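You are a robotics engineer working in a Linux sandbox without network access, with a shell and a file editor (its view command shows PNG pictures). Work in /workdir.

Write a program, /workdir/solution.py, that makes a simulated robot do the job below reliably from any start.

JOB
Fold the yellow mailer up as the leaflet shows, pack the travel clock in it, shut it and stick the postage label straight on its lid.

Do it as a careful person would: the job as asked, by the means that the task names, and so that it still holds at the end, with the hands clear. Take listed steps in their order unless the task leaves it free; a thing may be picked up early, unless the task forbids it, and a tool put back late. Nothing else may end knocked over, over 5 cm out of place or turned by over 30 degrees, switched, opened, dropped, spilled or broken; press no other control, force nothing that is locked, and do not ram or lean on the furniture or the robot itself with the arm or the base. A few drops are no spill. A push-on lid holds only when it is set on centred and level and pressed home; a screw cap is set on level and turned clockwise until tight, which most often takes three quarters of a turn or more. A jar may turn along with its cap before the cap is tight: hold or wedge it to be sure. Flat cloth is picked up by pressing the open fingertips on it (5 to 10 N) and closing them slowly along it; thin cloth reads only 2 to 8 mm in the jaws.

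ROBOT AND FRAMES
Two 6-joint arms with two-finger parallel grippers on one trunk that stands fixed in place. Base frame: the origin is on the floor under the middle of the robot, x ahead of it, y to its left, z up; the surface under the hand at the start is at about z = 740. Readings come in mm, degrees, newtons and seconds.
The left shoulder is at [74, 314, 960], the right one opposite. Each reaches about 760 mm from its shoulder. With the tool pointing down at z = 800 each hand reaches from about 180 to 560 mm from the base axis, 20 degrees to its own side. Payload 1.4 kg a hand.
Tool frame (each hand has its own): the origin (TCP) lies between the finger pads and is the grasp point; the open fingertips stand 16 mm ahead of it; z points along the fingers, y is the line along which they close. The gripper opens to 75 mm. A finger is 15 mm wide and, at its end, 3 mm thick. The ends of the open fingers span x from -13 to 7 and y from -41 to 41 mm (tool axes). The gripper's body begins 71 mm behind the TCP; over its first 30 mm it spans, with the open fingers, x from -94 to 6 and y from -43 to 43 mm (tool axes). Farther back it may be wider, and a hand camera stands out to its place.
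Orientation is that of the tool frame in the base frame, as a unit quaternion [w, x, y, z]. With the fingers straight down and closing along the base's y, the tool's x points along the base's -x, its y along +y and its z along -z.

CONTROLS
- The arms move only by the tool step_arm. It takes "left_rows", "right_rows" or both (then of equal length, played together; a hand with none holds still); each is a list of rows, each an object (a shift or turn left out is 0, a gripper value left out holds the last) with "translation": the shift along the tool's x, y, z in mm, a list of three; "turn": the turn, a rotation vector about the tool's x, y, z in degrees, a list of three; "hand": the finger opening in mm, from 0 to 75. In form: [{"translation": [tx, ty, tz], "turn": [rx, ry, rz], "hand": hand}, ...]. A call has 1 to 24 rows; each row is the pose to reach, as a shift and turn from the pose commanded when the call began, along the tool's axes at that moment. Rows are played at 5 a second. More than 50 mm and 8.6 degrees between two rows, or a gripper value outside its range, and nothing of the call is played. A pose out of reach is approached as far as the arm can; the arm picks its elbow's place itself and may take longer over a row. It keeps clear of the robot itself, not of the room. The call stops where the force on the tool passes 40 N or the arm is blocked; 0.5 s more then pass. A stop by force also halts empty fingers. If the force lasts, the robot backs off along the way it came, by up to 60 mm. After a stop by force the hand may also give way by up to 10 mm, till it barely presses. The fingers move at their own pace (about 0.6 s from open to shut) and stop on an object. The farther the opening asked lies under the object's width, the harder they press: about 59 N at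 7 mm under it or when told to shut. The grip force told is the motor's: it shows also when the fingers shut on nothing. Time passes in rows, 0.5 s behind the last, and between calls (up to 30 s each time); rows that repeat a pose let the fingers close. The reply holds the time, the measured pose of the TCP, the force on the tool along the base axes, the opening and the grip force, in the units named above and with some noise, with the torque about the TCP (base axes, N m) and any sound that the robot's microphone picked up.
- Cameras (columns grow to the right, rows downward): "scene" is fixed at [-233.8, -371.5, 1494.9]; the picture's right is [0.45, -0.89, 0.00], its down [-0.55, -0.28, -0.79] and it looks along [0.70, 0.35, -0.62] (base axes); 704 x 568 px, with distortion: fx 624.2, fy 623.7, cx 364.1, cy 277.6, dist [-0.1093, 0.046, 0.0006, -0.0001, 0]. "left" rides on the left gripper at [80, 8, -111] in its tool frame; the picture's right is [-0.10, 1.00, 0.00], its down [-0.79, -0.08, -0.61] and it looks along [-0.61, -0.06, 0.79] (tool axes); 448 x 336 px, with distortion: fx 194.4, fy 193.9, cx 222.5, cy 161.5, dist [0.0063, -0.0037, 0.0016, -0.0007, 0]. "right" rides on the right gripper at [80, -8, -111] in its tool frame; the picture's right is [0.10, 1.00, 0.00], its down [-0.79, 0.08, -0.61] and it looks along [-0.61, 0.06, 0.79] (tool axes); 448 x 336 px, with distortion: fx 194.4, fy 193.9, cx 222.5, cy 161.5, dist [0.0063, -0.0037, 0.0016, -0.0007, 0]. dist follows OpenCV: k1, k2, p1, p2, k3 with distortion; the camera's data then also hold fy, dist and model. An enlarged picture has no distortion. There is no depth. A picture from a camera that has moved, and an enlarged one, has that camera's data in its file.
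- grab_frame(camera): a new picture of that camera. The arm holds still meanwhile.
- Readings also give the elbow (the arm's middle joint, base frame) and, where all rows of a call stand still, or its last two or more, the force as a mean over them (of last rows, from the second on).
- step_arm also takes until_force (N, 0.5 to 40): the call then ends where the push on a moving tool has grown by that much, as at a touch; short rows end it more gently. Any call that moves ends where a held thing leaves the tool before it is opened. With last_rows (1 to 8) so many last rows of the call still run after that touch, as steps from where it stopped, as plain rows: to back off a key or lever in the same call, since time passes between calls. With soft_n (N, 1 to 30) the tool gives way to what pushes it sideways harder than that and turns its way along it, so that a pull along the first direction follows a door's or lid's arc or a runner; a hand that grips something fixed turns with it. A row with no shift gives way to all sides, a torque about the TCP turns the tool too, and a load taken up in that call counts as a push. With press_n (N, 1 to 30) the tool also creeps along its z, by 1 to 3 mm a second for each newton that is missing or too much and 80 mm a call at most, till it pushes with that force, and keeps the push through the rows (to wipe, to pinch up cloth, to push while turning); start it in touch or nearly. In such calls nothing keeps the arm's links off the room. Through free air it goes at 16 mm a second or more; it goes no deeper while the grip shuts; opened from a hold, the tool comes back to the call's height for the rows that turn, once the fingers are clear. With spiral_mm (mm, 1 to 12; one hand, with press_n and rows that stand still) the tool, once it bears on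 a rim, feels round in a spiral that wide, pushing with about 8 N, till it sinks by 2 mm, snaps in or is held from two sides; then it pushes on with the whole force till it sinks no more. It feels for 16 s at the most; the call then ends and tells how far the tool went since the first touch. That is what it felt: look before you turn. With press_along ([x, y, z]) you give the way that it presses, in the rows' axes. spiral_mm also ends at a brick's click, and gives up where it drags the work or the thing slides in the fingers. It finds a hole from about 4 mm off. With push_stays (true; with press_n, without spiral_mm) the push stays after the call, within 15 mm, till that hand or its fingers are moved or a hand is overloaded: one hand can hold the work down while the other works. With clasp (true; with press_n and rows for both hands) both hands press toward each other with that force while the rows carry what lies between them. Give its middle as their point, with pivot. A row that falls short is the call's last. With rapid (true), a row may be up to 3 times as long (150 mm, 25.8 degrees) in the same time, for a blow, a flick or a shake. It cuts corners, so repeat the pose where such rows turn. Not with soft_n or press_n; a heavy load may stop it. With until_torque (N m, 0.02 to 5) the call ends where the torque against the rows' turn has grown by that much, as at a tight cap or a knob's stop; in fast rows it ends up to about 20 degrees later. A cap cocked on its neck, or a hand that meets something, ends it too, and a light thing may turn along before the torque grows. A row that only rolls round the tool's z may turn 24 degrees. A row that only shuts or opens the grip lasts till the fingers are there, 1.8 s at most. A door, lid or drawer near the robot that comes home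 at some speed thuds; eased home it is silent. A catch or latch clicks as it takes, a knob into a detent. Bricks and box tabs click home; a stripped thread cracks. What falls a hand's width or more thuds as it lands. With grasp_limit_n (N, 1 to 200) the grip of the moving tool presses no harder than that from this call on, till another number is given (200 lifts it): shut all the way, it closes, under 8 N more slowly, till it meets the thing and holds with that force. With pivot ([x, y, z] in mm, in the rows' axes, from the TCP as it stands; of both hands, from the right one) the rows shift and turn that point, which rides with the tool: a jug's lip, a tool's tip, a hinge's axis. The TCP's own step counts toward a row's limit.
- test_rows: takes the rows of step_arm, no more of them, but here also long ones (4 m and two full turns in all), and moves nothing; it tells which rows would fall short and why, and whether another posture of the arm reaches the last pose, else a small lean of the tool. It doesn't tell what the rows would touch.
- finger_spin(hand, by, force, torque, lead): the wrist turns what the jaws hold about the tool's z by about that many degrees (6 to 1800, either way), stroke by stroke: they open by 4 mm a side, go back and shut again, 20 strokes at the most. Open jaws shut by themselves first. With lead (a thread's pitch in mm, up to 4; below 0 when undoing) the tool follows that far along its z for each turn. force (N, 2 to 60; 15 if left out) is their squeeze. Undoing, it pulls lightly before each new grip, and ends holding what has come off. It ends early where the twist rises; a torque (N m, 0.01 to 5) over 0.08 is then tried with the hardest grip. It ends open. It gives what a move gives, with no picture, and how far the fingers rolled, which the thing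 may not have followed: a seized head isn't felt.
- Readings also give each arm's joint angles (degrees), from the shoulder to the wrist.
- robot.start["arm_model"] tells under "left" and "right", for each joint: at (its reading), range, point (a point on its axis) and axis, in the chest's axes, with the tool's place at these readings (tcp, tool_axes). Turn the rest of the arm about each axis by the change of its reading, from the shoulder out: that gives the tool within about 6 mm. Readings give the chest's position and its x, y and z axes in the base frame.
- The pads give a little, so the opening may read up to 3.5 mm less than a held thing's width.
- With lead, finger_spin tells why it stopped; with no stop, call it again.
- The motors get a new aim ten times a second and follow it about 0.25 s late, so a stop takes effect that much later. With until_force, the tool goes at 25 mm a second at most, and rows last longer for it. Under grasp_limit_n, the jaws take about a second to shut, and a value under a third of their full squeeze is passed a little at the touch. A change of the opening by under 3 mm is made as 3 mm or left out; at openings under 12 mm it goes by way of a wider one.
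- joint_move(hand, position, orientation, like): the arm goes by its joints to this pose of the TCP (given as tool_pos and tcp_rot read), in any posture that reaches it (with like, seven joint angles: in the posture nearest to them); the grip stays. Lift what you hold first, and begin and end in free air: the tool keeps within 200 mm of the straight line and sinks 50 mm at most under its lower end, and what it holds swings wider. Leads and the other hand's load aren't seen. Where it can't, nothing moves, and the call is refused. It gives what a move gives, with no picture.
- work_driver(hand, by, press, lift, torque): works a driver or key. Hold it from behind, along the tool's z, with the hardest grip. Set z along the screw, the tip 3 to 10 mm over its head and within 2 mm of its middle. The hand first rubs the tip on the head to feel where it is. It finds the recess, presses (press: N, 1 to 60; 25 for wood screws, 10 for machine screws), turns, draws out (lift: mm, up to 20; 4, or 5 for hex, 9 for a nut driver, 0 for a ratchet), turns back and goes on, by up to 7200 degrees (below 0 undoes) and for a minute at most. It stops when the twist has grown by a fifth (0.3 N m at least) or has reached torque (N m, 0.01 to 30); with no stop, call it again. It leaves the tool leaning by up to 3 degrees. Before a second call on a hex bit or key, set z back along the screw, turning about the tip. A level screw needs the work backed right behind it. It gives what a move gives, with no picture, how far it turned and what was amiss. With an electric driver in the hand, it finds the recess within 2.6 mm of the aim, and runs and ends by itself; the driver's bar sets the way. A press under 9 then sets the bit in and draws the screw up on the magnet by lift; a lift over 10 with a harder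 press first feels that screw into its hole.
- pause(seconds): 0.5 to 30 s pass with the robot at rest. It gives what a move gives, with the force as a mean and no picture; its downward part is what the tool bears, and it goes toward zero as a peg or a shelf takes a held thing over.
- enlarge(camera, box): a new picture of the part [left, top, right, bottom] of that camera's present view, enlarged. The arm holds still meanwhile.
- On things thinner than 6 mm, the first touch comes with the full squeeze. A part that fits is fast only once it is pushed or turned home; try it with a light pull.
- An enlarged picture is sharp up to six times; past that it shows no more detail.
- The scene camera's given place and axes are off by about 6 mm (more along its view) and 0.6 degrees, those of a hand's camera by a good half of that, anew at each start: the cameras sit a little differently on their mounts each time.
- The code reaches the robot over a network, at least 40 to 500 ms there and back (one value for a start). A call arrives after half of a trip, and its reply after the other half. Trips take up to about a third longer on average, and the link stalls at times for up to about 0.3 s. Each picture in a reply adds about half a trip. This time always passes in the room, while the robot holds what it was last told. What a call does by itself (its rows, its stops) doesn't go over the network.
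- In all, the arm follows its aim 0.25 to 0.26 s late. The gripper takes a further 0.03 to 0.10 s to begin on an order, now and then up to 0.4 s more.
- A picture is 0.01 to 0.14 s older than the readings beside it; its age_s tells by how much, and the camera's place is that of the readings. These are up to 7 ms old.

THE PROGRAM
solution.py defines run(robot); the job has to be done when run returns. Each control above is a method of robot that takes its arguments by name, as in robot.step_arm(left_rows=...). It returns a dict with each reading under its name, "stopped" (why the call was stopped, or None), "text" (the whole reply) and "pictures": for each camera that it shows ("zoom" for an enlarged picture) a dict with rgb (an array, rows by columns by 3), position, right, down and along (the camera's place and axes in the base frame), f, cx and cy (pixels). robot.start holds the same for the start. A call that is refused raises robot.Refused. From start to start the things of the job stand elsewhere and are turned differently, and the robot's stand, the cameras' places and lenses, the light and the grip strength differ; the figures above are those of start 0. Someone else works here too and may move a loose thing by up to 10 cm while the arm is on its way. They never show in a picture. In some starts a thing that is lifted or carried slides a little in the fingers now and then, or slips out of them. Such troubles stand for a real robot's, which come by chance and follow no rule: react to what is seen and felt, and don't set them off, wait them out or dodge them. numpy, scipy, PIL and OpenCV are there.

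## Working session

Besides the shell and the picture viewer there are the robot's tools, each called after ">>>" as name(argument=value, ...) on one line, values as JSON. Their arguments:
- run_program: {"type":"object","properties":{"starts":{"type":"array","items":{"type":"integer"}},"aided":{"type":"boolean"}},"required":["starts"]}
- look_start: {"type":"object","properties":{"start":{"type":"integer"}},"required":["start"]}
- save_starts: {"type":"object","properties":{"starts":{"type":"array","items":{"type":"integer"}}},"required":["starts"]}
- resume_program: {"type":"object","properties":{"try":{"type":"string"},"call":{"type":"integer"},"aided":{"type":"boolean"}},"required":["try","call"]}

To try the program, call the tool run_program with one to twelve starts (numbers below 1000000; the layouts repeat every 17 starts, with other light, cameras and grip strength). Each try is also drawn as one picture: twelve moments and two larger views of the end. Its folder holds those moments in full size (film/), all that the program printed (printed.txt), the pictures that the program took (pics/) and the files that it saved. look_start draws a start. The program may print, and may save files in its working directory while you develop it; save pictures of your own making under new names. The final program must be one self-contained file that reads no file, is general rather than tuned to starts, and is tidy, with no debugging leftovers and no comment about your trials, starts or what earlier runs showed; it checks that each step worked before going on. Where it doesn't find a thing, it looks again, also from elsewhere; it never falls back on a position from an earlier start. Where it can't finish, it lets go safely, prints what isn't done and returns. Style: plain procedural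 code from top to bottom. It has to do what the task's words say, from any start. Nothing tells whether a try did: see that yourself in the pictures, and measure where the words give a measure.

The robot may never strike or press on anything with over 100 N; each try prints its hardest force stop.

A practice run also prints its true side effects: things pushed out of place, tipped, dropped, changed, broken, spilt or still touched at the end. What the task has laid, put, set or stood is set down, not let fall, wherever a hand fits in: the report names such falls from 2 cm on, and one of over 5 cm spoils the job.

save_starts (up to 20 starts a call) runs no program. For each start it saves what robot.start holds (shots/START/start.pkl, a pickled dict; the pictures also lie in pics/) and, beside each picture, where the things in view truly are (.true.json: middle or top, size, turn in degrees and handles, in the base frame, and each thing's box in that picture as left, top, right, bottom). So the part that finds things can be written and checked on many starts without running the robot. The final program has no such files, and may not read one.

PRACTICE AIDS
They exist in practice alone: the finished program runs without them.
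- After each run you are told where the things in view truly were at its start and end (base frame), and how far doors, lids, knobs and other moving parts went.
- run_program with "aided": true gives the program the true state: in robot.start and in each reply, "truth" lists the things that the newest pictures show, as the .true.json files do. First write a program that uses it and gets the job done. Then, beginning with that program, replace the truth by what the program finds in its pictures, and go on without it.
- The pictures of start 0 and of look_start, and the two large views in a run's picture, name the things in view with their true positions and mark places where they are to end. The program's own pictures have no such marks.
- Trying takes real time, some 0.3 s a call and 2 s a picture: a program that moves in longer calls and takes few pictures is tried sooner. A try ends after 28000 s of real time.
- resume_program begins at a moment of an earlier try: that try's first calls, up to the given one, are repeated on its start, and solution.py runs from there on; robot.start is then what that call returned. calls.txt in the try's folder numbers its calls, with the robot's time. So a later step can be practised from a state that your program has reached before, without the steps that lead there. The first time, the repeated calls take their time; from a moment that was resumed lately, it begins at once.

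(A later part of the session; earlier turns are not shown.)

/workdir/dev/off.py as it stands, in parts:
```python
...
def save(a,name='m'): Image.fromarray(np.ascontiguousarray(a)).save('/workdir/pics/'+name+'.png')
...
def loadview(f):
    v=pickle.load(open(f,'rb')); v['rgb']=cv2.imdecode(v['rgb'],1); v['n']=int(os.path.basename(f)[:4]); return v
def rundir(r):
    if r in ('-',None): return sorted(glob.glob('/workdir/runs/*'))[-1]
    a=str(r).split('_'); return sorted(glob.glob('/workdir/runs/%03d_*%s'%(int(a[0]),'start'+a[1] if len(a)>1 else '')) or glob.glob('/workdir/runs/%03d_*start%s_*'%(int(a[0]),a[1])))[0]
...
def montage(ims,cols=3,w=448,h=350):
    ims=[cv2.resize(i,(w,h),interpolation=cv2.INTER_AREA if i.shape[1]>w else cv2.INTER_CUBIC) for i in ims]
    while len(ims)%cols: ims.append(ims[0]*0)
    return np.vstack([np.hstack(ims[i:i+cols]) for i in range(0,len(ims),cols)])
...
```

```bash
cd /workdir && cat src/j_main.py && cat mk && cat dev/f.py dev/x.py && cat show seg
```

```text
# ---------------------------------------------------------------- the job

def inspect(ranges=None, shapes=()):
    """Look at the mailer with both hands, from other places too if it is not made out."""
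    low, shapes = S['angles']['back'] < 55, [dict(S['angles']), *shapes]
    for aside, heading, distance in ((0, 45, 120), (25, 25, 150), (35, 65, 140)):
        attempt(move, *[(watch(side, (70 + aside, 70 * low, 25), heading, 28, distance), None, 75) for side in SIDES])
        anchor()
        views = [prepare(look(side)) for side in SIDES]
        if survey(views, ranges or {}, shapes) > .7:
            return views
    raise Failed('the mailer is not in the shape expected')


def keep_in_place():
    """Bring the mailer back to the working place if it has wandered off."""
    off = inv(S['place']) @ S['M']
    if S['angles']['front'] > 65 and not (abs(off[0, 3]) < 12 and -7 < off[1, 3] < 18 and abs(yaw_of(off)) < 4):
        attempt(slide_box, S['place'])
        inspect()


def attempt(step, *args):
    """Do a step; where an arm is held up, let go and give None."""
    try:
        return step(*args)
    except Halted:
        let_go()


def achieve(least, ranges, step, *args):
    """Repeat a step until the pictures show these creases folded at least so far."""
    for _ in range(5):
        keep_in_place()
        before = dict(S['angles'])
        attempt(step, *args)
        halfway = {name: (angle + S['angles'][name]) / 2 for name, angle in before.items()}
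        inspect({**{name: (-8, 100) for name in least}, **ranges}, [before, halfway])
        if all(S['angles'][name] >= angle for name, angle in least.items()):
            return
    raise Failed('these parts would not stay folded: ' + ', '.join(least))


def table_edge(views):
    """How far ahead the table begins, in front of the working place."""
    x, y = np.meshgrid(np.arange(210, max(apply(S['M'], RIM)[:, 0].min() + 20, 240), 2), np.arange(-40, 161, 20))
    edges = []
    for view in views:
        light = np.log(10 + sample(np.float32(view['rgb'].max(2)), project(view, np.dstack([x, y, np.full(x.shape, TABLE)]))))
        places, heights = strongest(light[:, 6:] - light[:, :-6], x[0, 3:-3])
        edges += list(np.where(heights > .15, places, 0))
    return np.median(edges)


def prepare_table():
    """Slide the blank to where both hands reach all round it, clear of the label feeder and of the clock."""
    calibrate(4, 45)
    feeder = apply(seek('right', spot_label, 'label'), [(e[0], e[1] + 39, 0) for e in edge_points(rectangle([120, 124]), 8)])
    clock = seek('left', spot_clock, 'clock')[:3, 3]
    S['edge'] = table_edge(find_blank())
    x = np.clip(S['edge'] + 52, 365, 380)
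    least = np.max(feeder[:, 1] + np.interp(feeder[:, 0] - x, [5, 40, 170, 200], [282, 238, 226, 130]))
    most = clock[1] - np.interp(clock[0] - x, [70, 120], [265, 205])
    y = np.clip(max(least, min(50, most)), 0, 200)
    note('place', S['edge'], least, most, x, y)
    if y > most:
        attempt(move_clock, [x + 120, max(clock[1], y + 225)])
        find_blank()
    S['place'] = flat(x, y, -90)
    slide_blank(flat(max(328, S['edge'] + 12), y, -90))
    calibrate(11, 0)


def raise_walls():
    achieve({'left wing': 30}, {}, raise_wing)
    achieve({'back': 22, 'front': 11}, {'left wing': (20, 72)}, break_creases)
    achieve({'back': 70}, {'lid': (-8, 24), 'left wing': (20, 72)}, set_back_wall)
    achieve({'front': 70}, {}, set_front_wall)


def close_sides():
    S['place'][0, 3] = np.interp(S['place'][1, 3], [110, 190], [388, 380])
    for side in SIDES:
        ranges = {'front': (58, 86), 'back': (62, 86), side + ' wing': (-20, 60)}
        achieve({side + ' front ear': 60, side + ' back ear': 60}, ranges, fold_ears, side)
    for side in SIDES:
        for _ in range(3):
            if S['angles'][side + ' outer'] < 25:
                achieve({side + ' outer': 25}, {}, raise_side_wall, side)
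            achieve({}, {side + ' outer': (0, 92), side + ' inner': (0, 120)}, lock_side_wall, side)
            if side + ' outer' in S['locked']:
                break
        else:
            raise Failed('the %s wall did not click home' % side)


def pack():
    S['place'] = flat(380, np.clip(S['place'][1, 3], 20, 90), -90)
    for _ in range(4):
        keep_in_place()
        attempt(pack_clock)
        if clock_packed(inspect()):
            return
    raise Failed('the clock did not get into the mailer')


def shut():
    for side in SIDES:
        achieve({side + ' wing': 68}, {}, fold_wing, side)
    achieve({'tuck': 50}, {'lid': (-8, 24)}, bend_tuck)
    achieve({'lid': 66}, {'tuck': (30, 102)}, lower_lid)
    achieve({'lid': 85}, {}, press_lid)


def stick_label():
    for _ in range(3):
        L = attempt(take_label)
        if L is not None:
            attempt(lay_label, L)
            if all(fit_label(view, label_goal()) is None for view in inspect()):
                raise Failed('the label does not lie flat on the lid')
            return
    raise Failed('the label could not be taken from the feeder')


def let_go():
    """Take the load off both hands, open them and bring them up and away."""
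    for side in SIDES:
        settle(side)
    for way in ('open', 'back', 'up', 'away'):
        for side in SIDES:
            T, gap = S['aim'][side], opening(side) + 22 * (opening(side) > S['hand'][side] + 1)
            stop = {'open': [T, (T, None, gap)], 'back': raised(T @ pose(-25 * Z), 15), 'up': raised(T, max(0, 930 - T[2, 3])),
                    'away': (tip_at([300, 50 - SIGN[side] * 270, 970], hand_axes(side, 20, 15)), None, 75)}[way]
            try:
                go(side, stop, rows=3, grasp_limit_n=200)
            except Halted:
                settle(side)
    anchor()


def run(robot):
    steps = [(prepare_table, 'laying out the blank'), (raise_walls, 'raising the front and back walls'),
             (close_sides, 'closing the side walls'), (pack, 'packing the clock'), (shut, 'shutting the lid'),
             (stick_label, 'sticking on the label')]
    begin(robot)
    try:
        while steps:
            steps[0][0]()
            steps.pop(0)
        print('The mailer is folded, packed, shut and labelled.')
    except (Failed, robot.Refused) as trouble:
        print('Stopped: %s. Not done: %s.' % (trouble, ', '.join(name for _, name in steps)))
    let_go()
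#!/bin/bash
cd /workdir; cat src/[a-y]_*.py dev/devtools.py dev/${1:-x}.py > solution.py; python3 -c "import solution"; date
run = full
def run(robot):
    dev_begin(robot,('076_start9','274'))
    DEV['point'] = {s: pad(s) for s in SIDES}; DEV['step']=.8
    T=at('left',(45,-12,3),81,31)
    go('right',watch('right',(-45,-10,30),70,40,150))
    for P in (shifted(T,0,-9,70),shifted(T,0,-9,30),shifted(T,0,-9,20),shifted(T,0,-9,12),raised(T,8)):
        go('left',P,24)
    zoom('right',(-70,-12,40),70); shot((-60,0,40),110)
    go('left',(T,-8*Z),rows=4)
    zoom('right',(-70,-12,40),70); shot((-60,0,40),110)
#!/usr/bin/env python3
import sys; sys.path.insert(0,'/workdir/dev')
from off import *
a=sys.argv[1:]+[None]*5
V=views(a[0],'*'+(a[1] or '').replace('all',''))
if a[2]: 
    lo,hi=map(int,a[2].split('-')); V=[v for v in V if lo<=v['n']<=hi]
cols=int(a[3] or 3); w=int(a[4] or 448)
ims=[]
for v in V:
    im=cv2.resize(v['rgb'],(w,w*3//4),interpolation=cv2.INTER_AREA if v['rgb'].shape[1]>w else cv2.INTER_CUBIC)
    if v['name']!='scene': im=im[::-1,::-1].copy()
    cv2.putText(im,'%d %s'%(v['n'],v['name']),(3,14),0,.5,(255,0,0),1); ims.append(im)
save(montage(ims,cols,w,w*3//4))
#!/bin/bash
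# ./seg run start from to : log lines between call numbers
awk -v a=$3 -v b=$4 '/^#/{n=substr($1,2)+0} n>=a&&n<=b' /workdir/runs/$(printf %03d $1)_start$2*/notes.txt | sed 's/ t[0-9]* / /; s/  */ /g; s/stops so far.*stopped in/STOP/; s/ stops so far.*//' | cut -c1-${5:-170}
```

```bash
cd /workdir && cat src/a_geom.py src/b_arm.py src/c_vis.py
```

```text
import re

import cv2
import numpy as np
from scipy.ndimage import map_coordinates
from scipy.optimize import least_squares
from scipy.spatial.transform import Rotation

SIDES = ('left', 'right')
SIGN = {'left': -1, 'right': 1}
OTHER = {'left': 'right', 'right': 'left'}
X, Y, Z = np.eye(3)
TABLE = 740.0
TIP = np.array([0.0, 0.0, 16.0])
S = {}


class Failed(Exception):
    """A step of the job could not be done."""


class Halted(Failed):
    """An arm met something or could not go where it was sent."""


# ---------------------------------------------------------------- geometry

def unit(v):
    v = np.asarray(v, float)
    return v / np.linalg.norm(v)


def cosd(a):
    return np.cos(np.radians(a))


def sind(a):
    return np.sin(np.radians(a))


def rot(axis, degrees):
    return cv2.Rodrigues(unit(axis) * np.radians(degrees))[0]


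def rotvec(R):
    """Rotation vector in degrees."""
    return np.degrees(Rotation.from_matrix(R).as_rotvec())


def pose(p=(0, 0, 0), R=None):
    T = np.eye(4)
    T[:3, 3] = p
    if R is not None:
        T[:3, :3] = R
    return T


def inv(T):
    return pose(-T[:3, :3].T @ T[:3, 3], T[:3, :3].T)


def apply(T, points):
    return np.asarray(points, float) @ T[:3, :3].T + T[:3, 3]


def twist(d):
    """Pose from a shift (mm) and a rotation vector (degrees)."""
    return pose(d[:3], cv2.Rodrigues(np.radians(np.asarray(d[3:6], float)))[0])


def untwist(T):
    return np.r_[T[:3, 3], rotvec(T[:3, :3])]


def about(point, axis, degrees):
    R = rot(axis, degrees)
    return pose(np.asarray(point, float) - R @ np.asarray(point, float), R)


def flat(x, y, yaw, z=TABLE):
    return pose([x, y, z], rot(Z, yaw))


def yaw_of(T):
    return np.degrees(np.arctan2(T[1, 0], T[0, 0]))


def wrap(angle, period=360):
    return (angle + period / 2) % period - period / 2


def axes(z, x=None, y=None):
    """Tool orientation from its z axis and the rough direction of its x or y axis."""
    z = unit(z)
    x = np.cross(y, z) if x is None else np.asarray(x, float)
    x = unit(x - z * np.dot(x, z))
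    return np.stack([x, np.cross(z, x), z], 1)


def tip_at(p, R, point=TIP):
    """Tool pose that puts a point of the tool at p."""
    return pose(np.asarray(p, float) - R @ np.asarray(point, float), R)


def between(A, B, t):
    R = A[:3, :3] @ cv2.Rodrigues(np.radians(t * rotvec(A[:3, :3].T @ B[:3, :3])))[0]
    return tip_at((1 - t) * apply(A, TIP) + t * apply(B, TIP), R)


# ---------------------------------------------------------------- arms

JOINTS = [0, 1, 3, 4, 5, 6]
STIFFNESS = np.array([80, 80, 80, 10, 10, 10.])
# The soft wrist joints trail the others, so they are commanded ahead by this share of a row.
WRIST_LEAD = np.array([0, 0, 0, .44, .44, .44])
# An arm's calibration: joint offsets, base pose, camera mount, sag per N m, link stretch.
CAL_SPREAD = np.r_[1.3, 2, 2, 3, 2, 3, 8, 5, 4, .4, .5, .4, 3.5, 3, 3.5, .3, .4, .3, .1, .15, .8, .4, .7, .7]


def chain(side, q, stretch=(0, 0)):
    """Tool pose, joint points and joint axes of the nominal arm."""
    m = S['model'][side]
    T, points, directions = pose(S['chest']), [], []
    for k in range(6):
        if k in (2, 3):
            T = T @ pose(stretch[k - 2] * unit(m['point'][k] - m['point'][k - 1]))
        points.append(apply(T, m['point'][k]))
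        directions.append(T[:3, :3] @ m['axis'][k])
        T = T @ about(m['point'][k], m['axis'][k], q[k] - m['at'][k])
    return T @ m['tool'], np.array(points), np.array(directions)


def weight_torque(side, q):
    """Rough torque of the arm's own weight on each joint."""
    T, p, a = chain(side, q)
    centres = np.array([p[0], (p[1] + p[2]) / 2, (p[2] + p[3]) / 2, p[4], p[5], apply(T, [-44, 0, -85])])
    weights = np.array([0, 1.47, .98, .47, .4, .7]) * 9.81e-3
    levers = [weights[k:] @ (centres[k:] - p[k]) for k in range(6)]
    return np.array([r[0] * a[k, 1] - r[1] * a[k, 0] for k, r in enumerate(levers)])


def true_chain(side, q, cal, torque):
    T, p, a = chain(side, q + cal[:6] + np.r_[0, cal[18:22], 0] * torque, cal[22:24])
    shoulder = pose(p[0])
    B = shoulder @ twist(cal[6:12]) @ inv(shoulder)
    return B @ T, apply(B, p), a @ B[:3, :3].T


def solve(side, goal, q):
    """Joint readings at which the tool truly stands at the goal, and how far it falls short."""
    m = S['model'][side]
    q = np.array(q, float)
    for _ in range(25):
        T, p, a = true_chain(side, q, S['cal'][side], weight_torque(side, q))
        tip = apply(T, TIP)
        miss = np.r_[apply(goal, TIP) - tip, rotvec(goal[:3, :3] @ T[:3, :3].T)]
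        jac = np.c_[np.radians(np.cross(a, tip - p)), a].T
        for _ in range(2):
            step = np.linalg.solve(jac.T @ jac + 1e-3 * np.eye(6), jac.T @ miss)
            jac = jac * ~(((q <= m['low']) & (step < 0)) | ((q >= m['high']) & (step > 0)))
        step *= min(1, 15 / max(np.abs(step).max(), 1e-9))
        q, before = np.clip(q + step, m['low'], m['high']), q
        if np.abs(q - before).max() < .05:
            break
    return q, np.linalg.norm(miss)


def joints(side):
    return np.array(S['reply'][side + '_joint angles'], float)[JOINTS]


def read_pose(side):
    w, x, y, z = S['reply'][side + '_tcp_rot']
    return pose(S['reply'][side + '_tool_pos'], Rotation.from_quat([x, y, z, w]).as_matrix())


def reading(side):
    """The arm's joint angles, their loads, and what the read pose has beyond these rounded angles."""
    q = joints(side)
    return q, weight_torque(side, q), inv(chain(side, q)[0]) @ read_pose(side)


def tool(side, read=None, cal=None):
    """Where the tool truly is, by the readings and the calibration."""
    q, torque, fine = read or reading(side)
    return true_chain(side, q, S['cal'][side] if cal is None else cal, torque)[0] @ fine


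def opening(side):
    return S['reply'][side + '_opening']


def settle(side):
    """Go on from where the tool is."""
    S['q'][side] = joints(side)
    S['aim'][side] = tool(side)
    S['push'][side] = np.zeros(3)


def begin(robot):
    start = robot.start
    S.update(robot=robot, reply=start, chest=np.round(start['chest position']), clicks=0, locked=set(), adrift=set(),
             angles=dict.fromkeys(NAMES[1:], 0))
    for key in ('model', 'cal', 'mount', 'cmd', 'q', 'aim', 'hand', 'way', 'lag', 'lags', 'push'):
        S[key] = {}
    for side in SIDES:
        m = start['arm_model'][side]
        limits = np.array(m['range'], float)[JOINTS]
        S['model'][side] = {
            'at': np.array(m['at'], float)[JOINTS], 'point': np.array(m['point'], float)[JOINTS],
            'axis': np.array([unit(m['axis'][j]) for j in JOINTS]), 'low': limits[:, 0] + [3, 3, 15, 3, 3, 3],
            'high': limits[:, 1] - 3,
            'tool': pose(m['tcp'], Rotation.from_matrix(np.array(m['tool_axes']).T).as_matrix())}
        S['cal'][side] = np.zeros(len(CAL_SPREAD))
        S['mount'][side] = inv(read_pose(side)) @ camera_pose(start['pictures'][side])
        S['hand'][side] = opening(side)
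        S['way'][side] = np.zeros(6)
        S['lag'][side] = np.zeros((3, 6))
        S['lags'][side] = []
        S['cmd'][side] = read_pose(side)
        settle(side)


def command(side, goal, push):
    """The joint angles to command so that the soft arm comes to rest at the goal, its fingertips pushing with that force."""
    q = solve(side, goal, S['q'][side])[0]
    S['way'][side] = np.clip(S['way'][side] + (q - S['q'][side]) / .15, -1, 1)
    S['q'][side] = q
    friction, sag, bias = S['lag'][side]
    T, p, a = chain(side, q)
    strain = np.degrees(np.cross(a, apply(T, TIP) - p) @ push / 1000 / STIFFNESS)
    return q + friction * S['way'][side] + sag * weight_torque(side, q) + bias + strain


def learn_lag(side):
    """With the arm at rest in free air, update its joints' friction and sag."""
    q = joints(side)
    T, p, a = chain(side, q)
    now, cmd = read_pose(side), S['cmd'][side]
    jac = np.c_[np.radians(np.cross(a, now[:3, 3] - p)), a].T
    behind = np.linalg.solve(jac, np.r_[cmd[:3, 3] - now[:3, 3], rotvec(cmd[:3, :3] @ now[:3, :3].T)])
    S['lags'][side].append((behind, S['way'][side].copy(), weight_torque(side, q)))
    behind, way, torque = map(np.array, zip(*S['lags'][side]))
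    for k in range(6):
        A = np.r_[np.c_[way[:, k], torque[:, k], np.ones(len(way))], np.diag([.7, .5, 1.])]
        S['lag'][side][:, k] = np.linalg.lstsq(A, np.r_[np.clip(behind[:, k], -2.5, 2.5), .15, 0, 0], rcond=None)[0]


def cut_rows(targets):
    """Cut the way through the commanded poses into rows, each with the number of targets that it has reached."""
    rows, last = [], dict(S['cmd'])
    for i, target in enumerate(targets[:25]):
        moves = [untwist(inv(last[side]) @ T) for side, (T, _) in target.items()]
        parts = 1 + int(max(max(np.linalg.norm(d[:3]) / 47, np.linalg.norm(d[3:]) / 8.3) for d in moves))
        for k in range(1, parts + 1):
            rows.append((i + k // parts, {side: (between(last[side], T, k / parts), hand) for side, (T, hand) in target.items()}))
        last.update({side: T for side, (T, _) in target.items()})
    return rows[:24 if len(rows) <= 24 else 20]


def send(rows, options):
    """Play rows of commanded poses in one call. Gives the number of targets reached."""
    arguments = {}
    for _, row in rows:
        for side, (T, hand) in row.items():
            d = untwist(inv(S['cmd'][side]) @ T)
            arguments.setdefault(side + '_rows', []).append({'translation': d[:3].tolist(), 'turn': d[3:].tolist()})
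            if hand is not None:
                arguments[side + '_rows'][-1]['hand'] = S['hand'][side] = float(np.clip(hand, 0, 75))
    S['reply'] = S['robot'].step_arm(**arguments, **options)
    S['clicks'] += 'click' in S['reply']['text']
    if S['reply']['stopped']:
        S['cmd'] = {side: read_pose(side) for side in SIDES}
        heard()
        parted = re.search(r'row (\d+) \((\w+) hand\): the held thing left', S['reply']['stopped'])
        if parted and opening(parted[2]) > 1:
            return max(0, rows[int(parted[1]) - 1][0] - 1)
        raise Halted('an arm was stopped')
    short = re.search(r'(\w+) hand out of reach.*?row (\d+): [^;]*; short by ([\d.]+) mm and ([\d.]+) deg', S['reply']['text'])
    for reached, row in rows[:int(short[2]) if short else None]:
        before = dict(S['cmd'])
        S['cmd'].update({side: T for side, (T, _) in row.items()})
    heard()
    if short:
        side, miss = short[1], np.hypot(float(short[3]), float(short[4]))
        length = np.linalg.norm(untwist(inv(before[side]) @ S['cmd'][side]))
        S['cmd'][side] = between(S['cmd'][side], before[side], miss / max(length, miss, 1))
        S['adrift'].add(side)
        if miss > 4:
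            raise Halted('an arm fell short')
    return reached


def anchor():
    """In free air, command a tool's pose outright if a row that fell short has left it uncertain."""
    for side in sorted(S['adrift']):
        x, y, z, w = Rotation.from_matrix(S['cmd'][side][:3, :3]).as_quat()
        try:
            S['reply'] = S['robot'].joint_move(hand=side, position=S['cmd'][side][:3, 3].tolist(), orientation=[w, x, y, z],
                                               like=S['reply'][side + '_joint angles'])
        except S['robot'].Refused:
            continue
        S['adrift'].remove(side)


def play(paths, **options):
    """Play paths (side: list of (true pose, opening, push)) together."""
    goals = [{side: path[min(i, len(path) - 1)] for side, path in paths.items()} for i in range(max(map(len, paths.values())))]
    angles = []
    for goal in goals:
        angles.append({side: command(side, T, push) for side, (T, _, push) in goal.items()})
        planned(goal)
    targets = [{side: (chain(side, q[side] + WRIST_LEAD * (later[side] - q[side]))[0], goal[side][1]) for side in paths}
               for goal, q, later in zip(goals, angles, angles[1:] + angles[-1:])]
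    for side in paths:
        S['aim'][side], _, S['push'][side] = paths[side][-1]
    resting = {side: (T, None) for side, T in S['cmd'].items()}
    while targets:
        targets = targets[send(cut_rows(targets), options):]
        if S['reply']['stopped']:
            targets = [{**resting, **target} for target in targets]


def move(left=None, right=None, hands=(None, None), pushes=(None, None), mm=35, rows=1, hold=0, **options):
    """Move either or both tools through a pose or a list of poses, at most mm a row and at least rows a leg.

    A pose in a list may be a tuple (pose, push) or (pose, push, opening). Pushes are in the mailer's axes."""
    ways = {}
    for side, way, hand, push in zip(SIDES, (left, right), hands, pushes):
        if way is not None:
            ways[side] = [(S['aim'][side], S['push'][side], None)]
            for stop in way if isinstance(way, list) else [way]:
                T, force, gap = (stop + (hand,))[:3] if isinstance(stop, tuple) else (stop, push, hand)
                ways[side].append((T, np.zeros(3) if force is None else S['M'][:3, :3] @ force, gap))
    paths = {side: [] for side in ways}
    for i in range(1, max(map(len, ways.values()))):
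        legs = {side: (way[min(i - 1, len(way) - 1)], way[min(i, len(way) - 1)]) for side, way in ways.items()}
        count = max(rows, 1 + int(max(max(np.linalg.norm(apply(b[0], TIP) - apply(a[0], TIP)) / (mm + .01),
                                          np.linalg.norm(untwist(inv(a[0]) @ b[0])[3:]) / 7.6) for a, b in legs.values())))
        for side, (a, b) in legs.items():
            paths[side] += [(between(a[0], b[0], t), b[2], a[1] + t * (b[1] - a[1])) for t in np.arange(1, count + 1) / count]
    return play({side: path + path[-1:] * hold for side, path in paths.items()}, **options)


def go(side, way, hand=None, push=None, **options):
    return move(**{side: way}, hands=(hand, hand), pushes=(push, push), **options)


def grip(side, hand, rows=2, **options):
    return play({side: [(S['aim'][side], hand, S['push'][side])] * rows}, **options)


def wait(seconds):
    S['reply'] = S['robot'].pause(seconds=seconds)
    heard()


def hand_axes(side, heading, lean=0, tilt=0, roll=0):
    """Fingers down, leaning toward a heading (degrees inward from straight ahead), the camera behind them.

    A tilt turns the pad of the outer finger upward."""
    R = rot(Z, SIGN[side] * heading) @ rot(X, SIGN[side] * tilt) @ rot(Y, -lean) @ axes(-Z, x=-X)
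    return R @ rot(Z, -SIGN[side] * roll)


def hand_parts(gap):
    """The hand's shape in the tool frame, as the corners of convex parts."""
    def block(xs, ys, zs):
        return [(x, y, z) for x in xs for y in ys for z in zs]
    sections = [(16.5, -3, 2), (-20, -37, 9), (-38, -53, 17), (-52, -90, 27), (-66, -90, 27)]
    parts = [block((-92, 8), (-45, 45), (-66, -86)), block((-70, -18), (-26, 26), (-86, -200)),
             block((-18, 105), (-20, 20), (-104, -138))]
    for s in (-1, 1):
        parts += [[p for z, x, y in sections[k:k + 2] for p in block((x, 7.5), (s * gap / 2, s * (gap / 2 + y)), (z,))] for k in range(4)]
    return np.array(parts, float)


def wrist_points(side, T, gap=0):
    """Where the wrist would be with the tool at T; None if that is out of reach or the hand would meet the trunk."""
    q, short = solve(side, T, [SIGN[side] * 35, 50, 70, 60, 90, 0])
    corners = apply(T, hand_parts(gap).reshape(-1, 3))
    if short > 1 or ((corners[:, 0] < 170) & (corners[:, 2] < 855)).any():
        return None
    return np.r_[chain(side, q)[1][3:], apply(T, [[-44, 0, -70], [50, 0, -120]])]


# ---------------------------------------------------------------- cameras

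def camera_pose(picture):
    R = np.array([picture['right'], picture['down'], picture['along']], float).T
    return pose(picture['position'], Rotation.from_matrix(R).as_matrix())


def pixels(view, c):
    """Pixels of points given in the camera's frame."""
    depth = np.maximum(c[..., 2], 1)
    x, y = np.clip(c[..., 0] / depth, -1.7, 1.7), np.clip(c[..., 1] / depth, -1.7, 1.7)
    if view.get('dist') is not None:
        k1, k2, p1, p2, k3 = view['dist']
        r2 = np.minimum(x * x + y * y, 2.5)
        g = 1 + k1 * r2 + k2 * r2 ** 2 + k3 * r2 ** 3
        x, y = x * g + 2 * p1 * x * y + p2 * (r2 + 2 * x * x), y * g + p1 * (r2 + 2 * y * y) + 2 * p2 * x * y
    return np.stack([view['f'] * x + view['cx'], view.get('fy', view['f']) * y + view['cy']], -1)


def project(view, points):
    return pixels(view, apply(inv(view['pose']), points))


def rays(view, points):
    """Directions through pixels, in the camera's frame."""
    K = np.array([[view['f'], 0, view['cx']], [0, view.get('fy', view['f']), view['cy']], [0, 0, 1.]])
    dist = np.array(view['dist'], float) if view.get('dist') is not None else None
    q = cv2.undistortPoints(np.asarray(points, float).reshape(-1, 1, 2), K, dist)[:, 0]
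    return np.c_[q, np.ones(len(q))]


def on_level(view, points, z):
    """Where the rays through pixels meet the level z."""
    d = rays(view, points) @ view['pose'][:3, :3].T
    return view['pose'][:3, 3] + d * ((z - view['pose'][2, 3]) / d[:, 2])[:, None]


def eye(side, read=None, cal=None):
    """Where the hand's camera truly is."""
    cal = S['cal'][side] if cal is None else cal
    return tool(side, read, cal) @ twist(cal[12:18]) @ S['mount'][side]


def look(camera, box=None):
    """A new picture, with the calibrated pose of its camera."""
    if box is None:
        view = dict(S['robot'].grab_frame(camera=camera)['pictures'][camera])
    else:
        view = dict(S['robot'].enlarge(camera=camera, box=[int(v) for v in box])['pictures']['zoom'])
    view['name'] = camera
    if camera == 'scene':
        view['pose'] = camera_pose(view)
    else:
        view['pose'], view['read'] = eye(camera), reading(camera)
    view['tools'] = {side: (tool(side), opening(side), joints(side)) for side in SIDES}
    keep(view)
    return view


def sample(image, q):
    return map_coordinates(image, [q[..., 1], q[..., 0]], order=1, mode='nearest')
```

```bash
cd /workdir && cat dev/devtools.py dev/off.py; ./seg 79 7 433 450
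```

```text
import pickle, os, sys, time
np.set_printoptions(suppress=True, precision=2, linewidth=200)
DEV = {'calls': 0, 'truth': {}, 'out': None}
SHORT = {'front wall': 'F', 'back wall': 'B', 'lid': 'L', 'tuck flap': 'T'}
for _s in ('left', 'right'):
    for _n, _k in (('outer wall', 'o'), ('wall top', 't'), ('inner wall', 'i'), ('front ear', 'fe'), ('back ear', 'be'), ('lid wing', 'w')):
        SHORT[_s + ' ' + _n] = _s[0] + _k


STAGES = 'calibrate slide_blank slide_box move_clock raise_wing break_creases set_back_wall set_front_wall fold_ears raise_side_wall roll_side_wall pinch_side_wall seat_tab lock_side_wall inspect fold_wing bend_tuck fork_tuck lower_lid press_lid take_clock pack_clock take_label lay_label'


def note(*a):
    if DEV['out'] is None:
        DEV['out'] = open('notes.txt', 'a')
    print(*a, file=DEV['out'], flush=True)


class Spy:
    def __init__(self, robot):
        self.robot = robot; self.start = robot.start; self.Refused = robot.Refused
        self.take(robot.start)

    def take(self, r):
        DEV['truth'] = {t['name']: t for t in r.get('truth', [])}
        DEV.setdefault('seen', {}).update(DEV['truth'])
        DEV.setdefault('things', {}).update({n: t for n, t in DEV['truth'].items() if n in ('travel clock', 'label feeder', 'postage label')})

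    def __getattr__(self, name):
        def call(**kw):
            r = getattr(self.robot, name)(**kw)
            DEV['calls'] += 1
            self.take(r)
            return r
        return call


def truth_text():
    T = DEV['truth']
    if 'yellow mailer' not in T:
        return ''
    m = T['yellow mailer']
    head = 'M %g %g %g y%g t%g ' % (*m['centre'], m['yaw'], m['tilt'])
    head, DEV['head'] = head if head != DEV.get('head') else '', head
    last, out = DEV.setdefault('last', {}), []
    for n, k in SHORT.items():
        if 'yellow mailer ' + n in T and abs(T['yellow mailer ' + n]['now'] - last.get(k, 0)) > DEV.get('step', 1.5):
            last[k] = T['yellow mailer ' + n]['now']; out.append('%s=%d' % (k, round(last[k])))
    return head + '| ' + ' '.join(out)


def truth_M():
    m = DEV['truth']['yellow mailer']
    return flat(m['centre'][0], m['centre'][1], m['yaw'])


def heard():
    r = S['reply']
    known = ('time', 'left_', 'right_', 'chest', 'left joints allow', 'right joints allow')
    extra = [l for l in r['text'].split('\n') if not l.startswith(known)]
    if 'M' in S:
        Mi = inv(S['M'])
        o = '#%d t%.0f ' % (DEV['calls'], r['time'])
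        for side in SIDES:
            P = DEV.get('point', {}).get(side, TIP)
            p = apply(Mi @ tool(side), P)
            moved = np.linalg.norm(p - DEV.get(side, 0)) > 2 or np.abs(S['cmd'][side] - DEV.get(side + 'c', 0)).max() > .01 or abs(opening(side) - DEV.get(side + 'o', 0)) > .5
            if moved:
                DEV[side] = p; DEV[side + 'c'] = S['cmd'][side]; DEV[side + 'o'] = opening(side)
                o += '%s(%.0f %.0f %.0f) e(%.0f %.0f %.0f) f(%.0f %.0f %.0f) o%.1f ' % (side[0].upper(), *p, *(p - apply(Mi @ S['aim'][side], P)), *felt(side), opening(side))
        note(o.replace('-0 ','0 ').replace('-0)','0)'), truth_text(), warnings(), *extra)
    if DEV.get('strict') and (r['stopped'] and 'held thing' not in r['stopped'] or 'out of reach' in r['text']):
        raise SystemExit('stopped')


def keep(view):
    d = {k: v for k, v in view.items()}
    d['rgb'] = cv2.imencode('.png', view['rgb'])[1]
    d['truth'] = DEV['truth']; d['M'] = S.get('M'); d['angles'] = dict(S.get('angles', {}))
    os.makedirs('views', exist_ok=True)
    pickle.dump(d, open('views/%04d_%s.pkl' % (DEV['calls'], view['name']), 'wb'))


def shot(centre=(0, 0, 30), size=170, hands=()):
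    v = dict(S['scene0']); v['pose'] = camera_pose(v)
    c = apply(S['M'], centre); q = project(v, c); w = size * v['f'] / np.linalg.norm(c - v['pose'][:3, 3])
    look('scene', [max(0, q[0] - w), max(0, q[1] - .8 * w), min(704, q[0] + w), min(568, q[1] + .8 * w)])
    for h in hands:
        look(h)


def checkpoint(name):
    state = {k: v for k, v in S.items() if k != 'robot'}
    state['reply'] = {k: v for k, v in S['reply'].items() if k != 'pictures'}
    pickle.dump((state, DEV['calls'], S['robot'].start), open('cp_%s.pkl' % name, 'wb'))


def staged(f):
    def g(*a, **k):
        r = f(*a, **k)
        checkpoint(DEV['calls'])
        if 'DRY' not in globals():
            note('==', f.__name__, *[v for v in a if isinstance(v, str)], DEV['calls'], r if isinstance(r, (int, float)) else '')
        return r
    g.__name__ = f.__name__
    return g


def dev_begin(robot, restore=None):
    spy = Spy(robot)
    for n in STAGES.split():
        if n in globals():
            globals()[n] = staged(globals()[n])
    if restore:
        state, DEV['calls'], spy.start = pickle.load(open('/workdir/runs/%s/cp_%s.pkl' % restore, 'rb'))
        S['adrift'] = set(); S.update(state); S['robot'] = spy
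    else:
        begin(spy)
        S['scene0'] = robot.start['pictures']['scene']


def zoom(side, p, size=40):
    v = dict(S['robot'].start['pictures'][side])
    v['pose'] = camera_pose(v) if side == 'scene' else tool(side) @ twist(S['cal'][side][12:18]) @ S['mount'][side]
    c = apply(S['M'], p); q = project(v, c); w = max(size * v['f'] / np.linalg.norm(c - v['pose'][:3, 3]), 20)
    H, W = v['rgb'].shape[:2]
    w = min(w, W / 2 - 1)
    q = np.clip(q, [w, .75 * w], [W - w, H - .75 * w])
    return look(side, [q[0] - w, q[1] - .75 * w, q[0] + w, q[1] + .75 * w])


TRUE = {'front': 'front wall', 'back': 'back wall', 'lid': 'lid', 'tuck': 'tuck flap'}
for _s in ('left', 'right'):
    for _n, _k in (('outer wall', 'outer'), ('wall top', 'top'), ('inner wall', 'inner'), ('front ear',) * 2, ('back ear',) * 2, ('lid wing', 'wing')):
        TRUE[_s + ' ' + _k] = _s + ' ' + _n


def fitted(score, stray, D):
    T = DEV.get('seen', {}); last = DEV.setdefault('fit', {}); out = []
    for n, a in S['angles'].items():
        t = T.get('yellow mailer ' + TRUE[n], {}).get('now')
        if abs(a - last.get(n, 0)) > 4 or t is not None and abs(t - a) > 6 and n not in S['locked']:
            last[n] = a; out.append('%s=%.0f/%s' % (SHORT[TRUE[n]], a, '' if t is None else round(t)))
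    note('  fit %.2f s%.3f d(%.0f %.0f %.1f)' % (score, stray, *D[:2, 3], yaw_of(D)), *out)


def felt(side):
    q = joints(side)
    T, p, a = chain(side, q)
    goal = T @ inv(read_pose(side)) @ S['cmd'][side]
    c = q.copy()
    for _ in range(5):
        U, p2, a2 = chain(side, c)
        c += np.linalg.lstsq(np.c_[np.radians(np.cross(a2, U[:3, 3] - p2)), a2].T, np.r_[goal[:3, 3] - U[:3, 3], rotvec(goal[:3, :3] @ U[:3, :3].T)], rcond=1e-3)[0]
    behind = c - q - S['lag'][side][1] * weight_torque(side, q) - S['lag'][side][2] - S['lag'][side][0] * S['way'][side]
    give = np.degrees(np.cross(a, apply(T, TIP) - p) / 1000 / STIFFNESS[:, None])
    return S['M'][:3, :3].T @ np.linalg.lstsq(give, behind, rcond=None)[0]


def cloud(gap):
    key = ('cloud', round(gap))
    if key not in DEV:
        out = []
        for part in hand_parts(gap):
            c = part.reshape(2, 2, 2, 3)
            n = [2 + int(np.linalg.norm(np.diff(c, axis=k), axis=3).max() / 9) for k in range(3)]
            w = [np.c_[1 - np.linspace(0, 1, k), np.linspace(0, 1, k)] for k in n]
            g = np.einsum('ia,jb,kc,abcd->ijkd', *w, c)
            m = np.ones(n, bool); m[1:-1, 1:-1, 1:-1] = False
            out.append(g[m])
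        DEV[key] = np.concatenate(out)
    return DEV[key]


def warn(key, value):
    w = DEV.setdefault('warn', {})
    w[key] = min(w.get(key, 1e9), value)


def warnings():
    return ' '.join('!%s=%.0f' % kv for kv in DEV.pop('warn', {}).items())


def slab_gap(U, p, c):
    f = lambda C: np.hypot(np.maximum(C[:, 0] - 130, 0), np.maximum(C[:, 2] - 850, 0)) - 30
    return min((f(apply(U, c)) + 10 * (c[:, 0] > 60)).min(), f(p[3:5]).min() - 44, p[3, 0] - 147)


def planned(goals):
    from scipy.spatial import cKDTree
    P = {}
    for side in SIDES:
        T, gap = goals[side][:2] if side in goals else (S['aim'][side], None)
        gap = S['hand'][side] if gap is None else gap
        c = cloud(gap)
        U, p, a = true_chain(side, S['q'][side], S['cal'][side], weight_torque(side, S['q'][side]))
        push = goals[side][2] if side in goals else S['push'][side]
        Uc, pc, ac = chain(side, S['q'][side] + np.degrees(np.cross(a, apply(U, TIP) - p) @ push / 1000 / STIFFNESS))
        ball = np.array([unit(v) for v in np.random.RandomState(0).randn(40, 3)]) * 45
        pm, am = (pc, ac) if side in goals else chain(side, S['q'][side])[1:]
        ax = -SIGN[side] * am[4]; e = unit(np.cross(ax, [.3, .2, 1])); g = np.cross(ax, e)
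        motor = [pm[4] + h * ax + k * (cosd(t) * e + sind(t) * g) for h in (-30, 5, 38) for t in range(0, 360, 20) for k in (38, 19)]
        P[side] = np.concatenate([apply(T, c), motor] + [ball + x for x in (p[3], (p[3] + p[4]) / 2, (2 * p[3] + p[2]) / 3)])
        if side in goals:
            short = np.linalg.norm(untwist(inv(U) @ T))
            if short > 2:
                warn(side[0] + 'short', -short)
            low = P[side][:len(c)][c[:, 2] < -30, 2].min() - TABLE
            if low < 10:
                warn(side[0] + 'table', low)
            x = slab_gap(Uc, pc, cloud(max(gap, DEV.get('g0', S['hand'])[side])))
            if x < 14:
                warn(side[0] + 'slab', x)
            if 'DRY' in globals():
                from scipy.spatial import ConvexHull
                if ('hull', round(gap)) not in DEV:
                    DEV['hull', round(gap)] = [ConvexHull(part).equations for part in hand_parts(gap)]
                for name, U in panel_poses(S['angles']).items():
                    if ('grid', name) not in DEV:
                        r, k = np.nonzero(PANEL_MAP[::3, ::3] == NAMES.index(name))
                        DEV['grid', name] = np.c_[k * 3 - 250, r * 3 - 250, np.full(len(r), 1.5)]
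                    g = apply(inv(T) @ S['M'] @ U, DEV['grid', name])
                    depth = min((g @ e[:, :3].T + e[:, 3]).max(1).min() for e in DEV['hull', round(gap)])
                    w = apply(S['M'] @ U, DEV['grid', name]) - p[4]
                    h = -SIGN[side] * w @ a[4]
                    r = np.sqrt(np.maximum((w ** 2).sum(1) - h ** 2, 0))
                    wrist = np.maximum(np.maximum(h - 38, -60 - h), r - 34).min()
                    if wrist < DEV.get('wrist', 8):
                        warn(side[0] + 'wrist' + (SHORT[TRUE[name]] if name in TRUE else name), wrist)
                    if depth < DEV.get('depth', 1.5):
                        warn(side[0] + ':' + (SHORT[TRUE[name]] if name in TRUE else name), depth)
            for name, t in DEV.get('things', {}).items():
                d = np.linalg.norm(np.maximum(np.abs(apply(inv(flat(*t['centre'][:2], t['yaw'], t['centre'][2])), P[side])) - np.array(t['size']) / 2, 0), axis=1).min()
                if d < 10:
                    warn(side[0] + name.split()[1], d)
    dd, ii = cKDTree(P['left']).query(P['right'], distance_upper_bound=30)
    d = dd.min()
    if d < DEV.get("apart", 14):
        if DEV.get('where'):
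            print('   near', apply(inv(S['M']), P['right'][dd.argmin()]), len(P['left']) - ii[dd.argmin()], len(dd) - dd.argmin())
        warn('hands', d)


def okay(side, T, gap=0, floor=8):
    c = hand_parts(gap).reshape(-1, 3)
    return apply(T, c[c[:, 2] < -30])[:, 2].min() > TABLE + floor and wrist_points(side, T, gap) is not None


def span(values, test):
    good = [v for v in values if test(v)]
    return '%d..%d' % (good[0], good[-1]) if good else '-'




def dry(**a):
    if 'DRY' in globals():
        S['angles'].update({n: a[SHORT[TRUE[n]]] for n in TRUE if SHORT[TRUE[n]] in a})


def full(robot):
    spy = Spy(robot)
    for n in STAGES.split():
        globals()[n] = staged(globals()[n])
    DEV['step'] = 2
    DEV['point'] = {s: pad(s) for s in SIDES}
    S['scene0'] = robot.start['pictures']['scene']
    main(spy)


main = run
import glob,pickle,types,os,sys,time
for _f in sorted(glob.glob('/workdir/src/[a-y]_*.py')): exec(compile(open(_f).read(),_f,'exec'))
from PIL import Image
np.set_printoptions(suppress=True,precision=2,linewidth=200)
note=print
def keep(v): pass
def heard(): pass
def save(a,name='m'): Image.fromarray(np.ascontiguousarray(a)).save('/workdir/pics/'+name+'.png')
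def start(s):
    st=pickle.load(open('/workdir/shots/%d/start.pkl'%(s%17),'rb')); begin(types.SimpleNamespace(start=st)); return st
def loadview(f):
    v=pickle.load(open(f,'rb')); v['rgb']=cv2.imdecode(v['rgb'],1); v['n']=int(os.path.basename(f)[:4]); return v
def rundir(r):
    if r in ('-',None): return sorted(glob.glob('/workdir/runs/*'))[-1]
    a=str(r).split('_'); return sorted(glob.glob('/workdir/runs/%03d_*%s'%(int(a[0]),'start'+a[1] if len(a)>1 else '')) or glob.glob('/workdir/runs/%03d_*start%s_*'%(int(a[0]),a[1])))[0]
def views(r,pat='*'): return [loadview(f) for f in sorted(glob.glob(rundir(r)+'/views/'+pat+'.pkl'))]
def montage(ims,cols=3,w=448,h=350):
    ims=[cv2.resize(i,(w,h),interpolation=cv2.INTER_AREA if i.shape[1]>w else cv2.INTER_CUBIC) for i in ims]
    while len(ims)%cols: ims.append(ims[0]*0)
    return np.vstack([np.hstack(ims[i:i+cols]) for i in range(0,len(ims),cols)])
def fitted(score,stray,D): print('  fit %.2f s%.3f'%(score,stray),D[:2,3].round(),{sh(n):round(a) for n,a in S['angles'].items() if a and n not in S['locked']})
def overlay(v,M=None,angles=None,k=2):
    M=S['M'] if M is None else M; angles=S['angles'] if angles is None else angles
    if 'tint' not in v: prepare(v)
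    im=cv2.resize(v['rgb'],None,fx=k,fy=k,interpolation=cv2.INTER_CUBIC)
    c,f,q,n,o=shown_edges(v,M,angles)
    for p,b in zip(q,o): cv2.circle(im,tuple(np.int32((p+.5)*k)),1,(255,0,0) if b else (0,0,255),-1)
    cs=cv2.findContours(v['hands'],cv2.RETR_LIST,cv2.CHAIN_APPROX_SIMPLE)[0]
    cv2.polylines(im,[c*k for c in cs],True,(0,200,0),1)
    return im if v['name']=='scene' else im[::-1,::-1].copy()
TRUE = {'front': 'front wall', 'back': 'back wall', 'lid': 'lid', 'tuck': 'tuck flap'}
for _s in ('left', 'right'):
    for _n, _k in (('outer wall', 'outer'), ('wall top', 'top'), ('inner wall', 'inner'), ('front ear',) * 2, ('back ear',) * 2, ('lid wing', 'wing')):
        TRUE[_s + ' ' + _k] = _s + ' ' + _n
def tr(v): return {n:v['truth']['yellow mailer '+t]['now'] for n,t in TRUE.items() if 'yellow mailer '+t in v['truth']}
def sh(n): return ''.join(w[0] for w in n.split()) if ' ' in n else n[0].upper()
#434 L(-115 -43 128) e(0 0 1) f(0 0 -1) o74.8 R(307 -72 173) e(-1 -1 2) f(0 1 -2) o74.8 | 
#436 R(342 -11 175) e(-1 -1 1) f(0 0 -1) o74.8 | 
#438 R(338 16 73) e(2 2 3) f(0 1 -1) o34.4 | !rlabel=9 !rfeeder=10
#439 R(339 5 72) e(0 -2 0) f(0 2 -2) o0.0 | !rlabel=0 !rfeeder=8
#440 R(336 23 157) e(1 1 4) f(-2 5 -4) o0.0 | 
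#441 L(-55 24 164) e(-1 -1 0) f(0 0 0) o74.8 R(29 -9 103) e(2 -1 -2) f(0 0 0) o0.0 | 
== take_label 442 
#443 R(307 -71 174) e(0 0 3) f(0 1 -2) o74.8 | 
#445 R(258 12 172) e(2 0 1) f(0 0 -1) o74.8 | 
#447 R(379 -127 174) e(0 -2 1) f(0 0 -1) o74.8 | 
#449 R(365 -5 170) e(0 0 0) f(0 0 0) o74.8 | 
```

```bash
cd /workdir && cat > /tmp/a.py <<'E'
import sys; sys.path.insert(0,'/workdir/dev')
from off import *
ims=[]
for s,n in ((7,442),(9,459),(10,523),(12,446)):
    v=loadview(rundir('79_%d'%s)+'/views/%04d_left.pkl'%n)
    print(s,{k:t for k,t in v['truth'].items() if 'label' in k and 'feeder' not in k})
    ims.append(cv2.resize(v['rgb'][::-1,::-1],None,fx=1.6,fy=1.6,interpolation=cv2.INTER_CUBIC))
save(montage(ims,2,716,537))
E
python3 /tmp/a.py
```

```text
7 {'postage label': {'name': 'postage label', 'centre': [379.0, -267.0, 780.0], 'size': [60.0, 84.0, 0.0], 'yaw': -67.0, 'tilt': 70, 'foot_top_z': [740.0, 819.0]}}
9 {'postage label': {'name': 'postage label', 'centre': [409.0, 32.0, 828.0], 'size': [60.0, 84.0, 0.0], 'yaw': -90.0, 'tilt': 37, 'foot_top_z': [803.0, 853.0]}}
10 {'postage label': {'name': 'postage label', 'centre': [409.0, 62.0, 821.0], 'size': [60.0, 84.0, 0.0], 'yaw': -91.0, 'tilt': 38, 'foot_top_z': [796.0, 847.0]}}
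12 {'postage label': {'name': 'postage label', 'centre': [403.0, 29.0, 824.0], 'size': [60.0, 84.0, 0.0], 'yaw': -91.0, 'tilt': 38, 'foot_top_z': [799.0, 850.0]}}
```

View /workdir/pics/m.png

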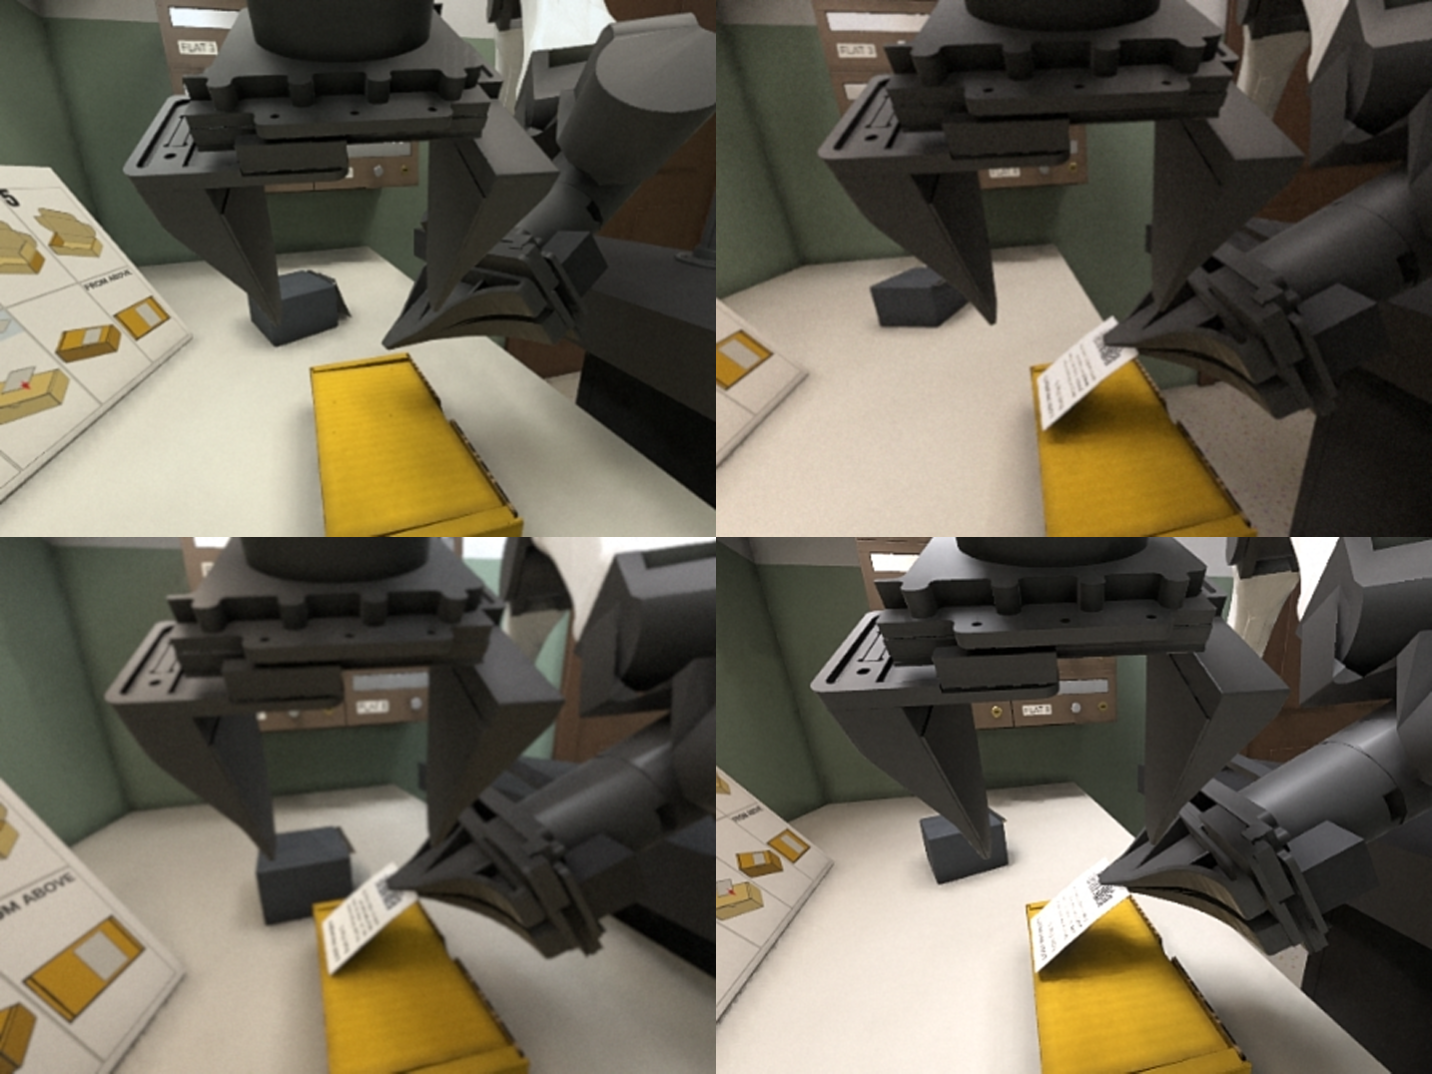

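```bash
cd /workdir && ls runs/079_start7 | grep -v cp_ ; ls runs/079_start7/film; sed -n 436,443p runs/079_start7/calls.txt | cut -c1-300; for s in 9 10 12; do grep -B7 -m1 '== take_label' runs/079_start$s/notes.txt | cut -c1-150; done; ./show 79_7 right 434-446 3 448
```

```text
calls.txt
film
film.png
notes.txt
pics
printed.txt
solution.py
views
00_0s.png
01_38s.png
02_79s.png
03_105s.png
04_155s.png
05_219s.png
06_329s.png
07_461s.png
08_634s.png
09_746s.png
10_883s.png
11_1007s.png
436 958.0 s step_arm
437 958.1 s grab_frame
438 965.0 s step_arm
439 968.2 s step_arm
440 972.0 s step_arm
441 975.9 s step_arm
442 976.0 s grab_frame
443 979.7 s step_arm
#449 t1015 R(257 1 171) e(-1 -2 0) f(0 0 0) o74.6  |  
#451 t1019 R(374 -141 174) e(0 0 0) f(0 0 0) o74.6  |  
#453 t1023 R(396 142 175) e(0 -3 1) f(0 0 0) o74.6  |  
#455 t1029 R(379 163 74) e(-1 1 0) f(0 0 0) o34.6  |  
#456 t1032 R(379 158 80) e(0 2 5) f(0 0 -1) o0.3  |  !rlabel=0
#457 t1036 R(381 171 157) e(0 0 2) f(0 0 0) o0.3  |  !rlabel=0
#458 t1040 L(-55 24 164) e(0 0 -1) f(0 0 0) o74.9 R(29 -9 107) e(1 1 1) f(0 -1 0) o0.3  |  
== take_label 459 
== inspect 514 
#515 t1287 L(-118 -39 130) e(-2 2 4) f(1 1 -2) o74.9 R(336 -76 171) e(0 -2 0) f(0 1 -1) o74.6  |   stops so far: 1, the hardest at 40 N
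#517 t1291 R(206 -28 174) e(-2 0 0) f(0 0 0) o74.6  |   stops so far: 1, the hardest at 40 N
#519 t1298 R(210 -5 74) e(-3 0 0) f(0 1 0) o34.6  |   stops so far: 1, the hardest at 40 N
#520 t1302 R(214 -12 80) e(0 1 5) f(0 1 -2) o0.2  |  !rlabel=0 stops so far: 1, the hardest at 40 N
#521 t1306 R(207 4 156) e(-3 1 2) f(0 1 0) o0.2  |  !rlabel=0 stops so far: 1, the hardest at 40 N
#522 t1310 L(-57 25 168) e(-2 1 3) f(1 0 -1) o74.9 R(30 -12 101) e(3 -3 -5) f(0 0 1) o0.2  |   stops so far: 1, the hardest at 40 N
== take_label 523 
== inspect 437 
#438 t903 L(-116 -41 126) e(0 0 -1) f(0 0 1) o74.9 R(304 -80 172) e(2 0 1) f(0 0 0) o74.6  |  
#440 t906 R(362 64 175) e(-1 0 1) f(0 0 0) o74.6  |  
#442 t912 R(363 87 76) e(1 1 2) f(0 0 0) o34.3  |  !rlabel=6 !rfeeder=8
#443 t915 R(365 81 79) e(0 1 4) f(0 2 -1) o0.2  |  !rlabel=0 !rfeeder=5
#444 t919 R(356 94 157) e(-1 0 2) f(0 2 -1) o0.2  |  !rlabel=0 !rfeeder=7
#445 t923 L(-54 25 164) e(0 1 -1) f(0 0 0) o74.9 R(29 -9 106) e(1 0 0) f(0 -1 0) o0.2  |  
== take_label 446 
```

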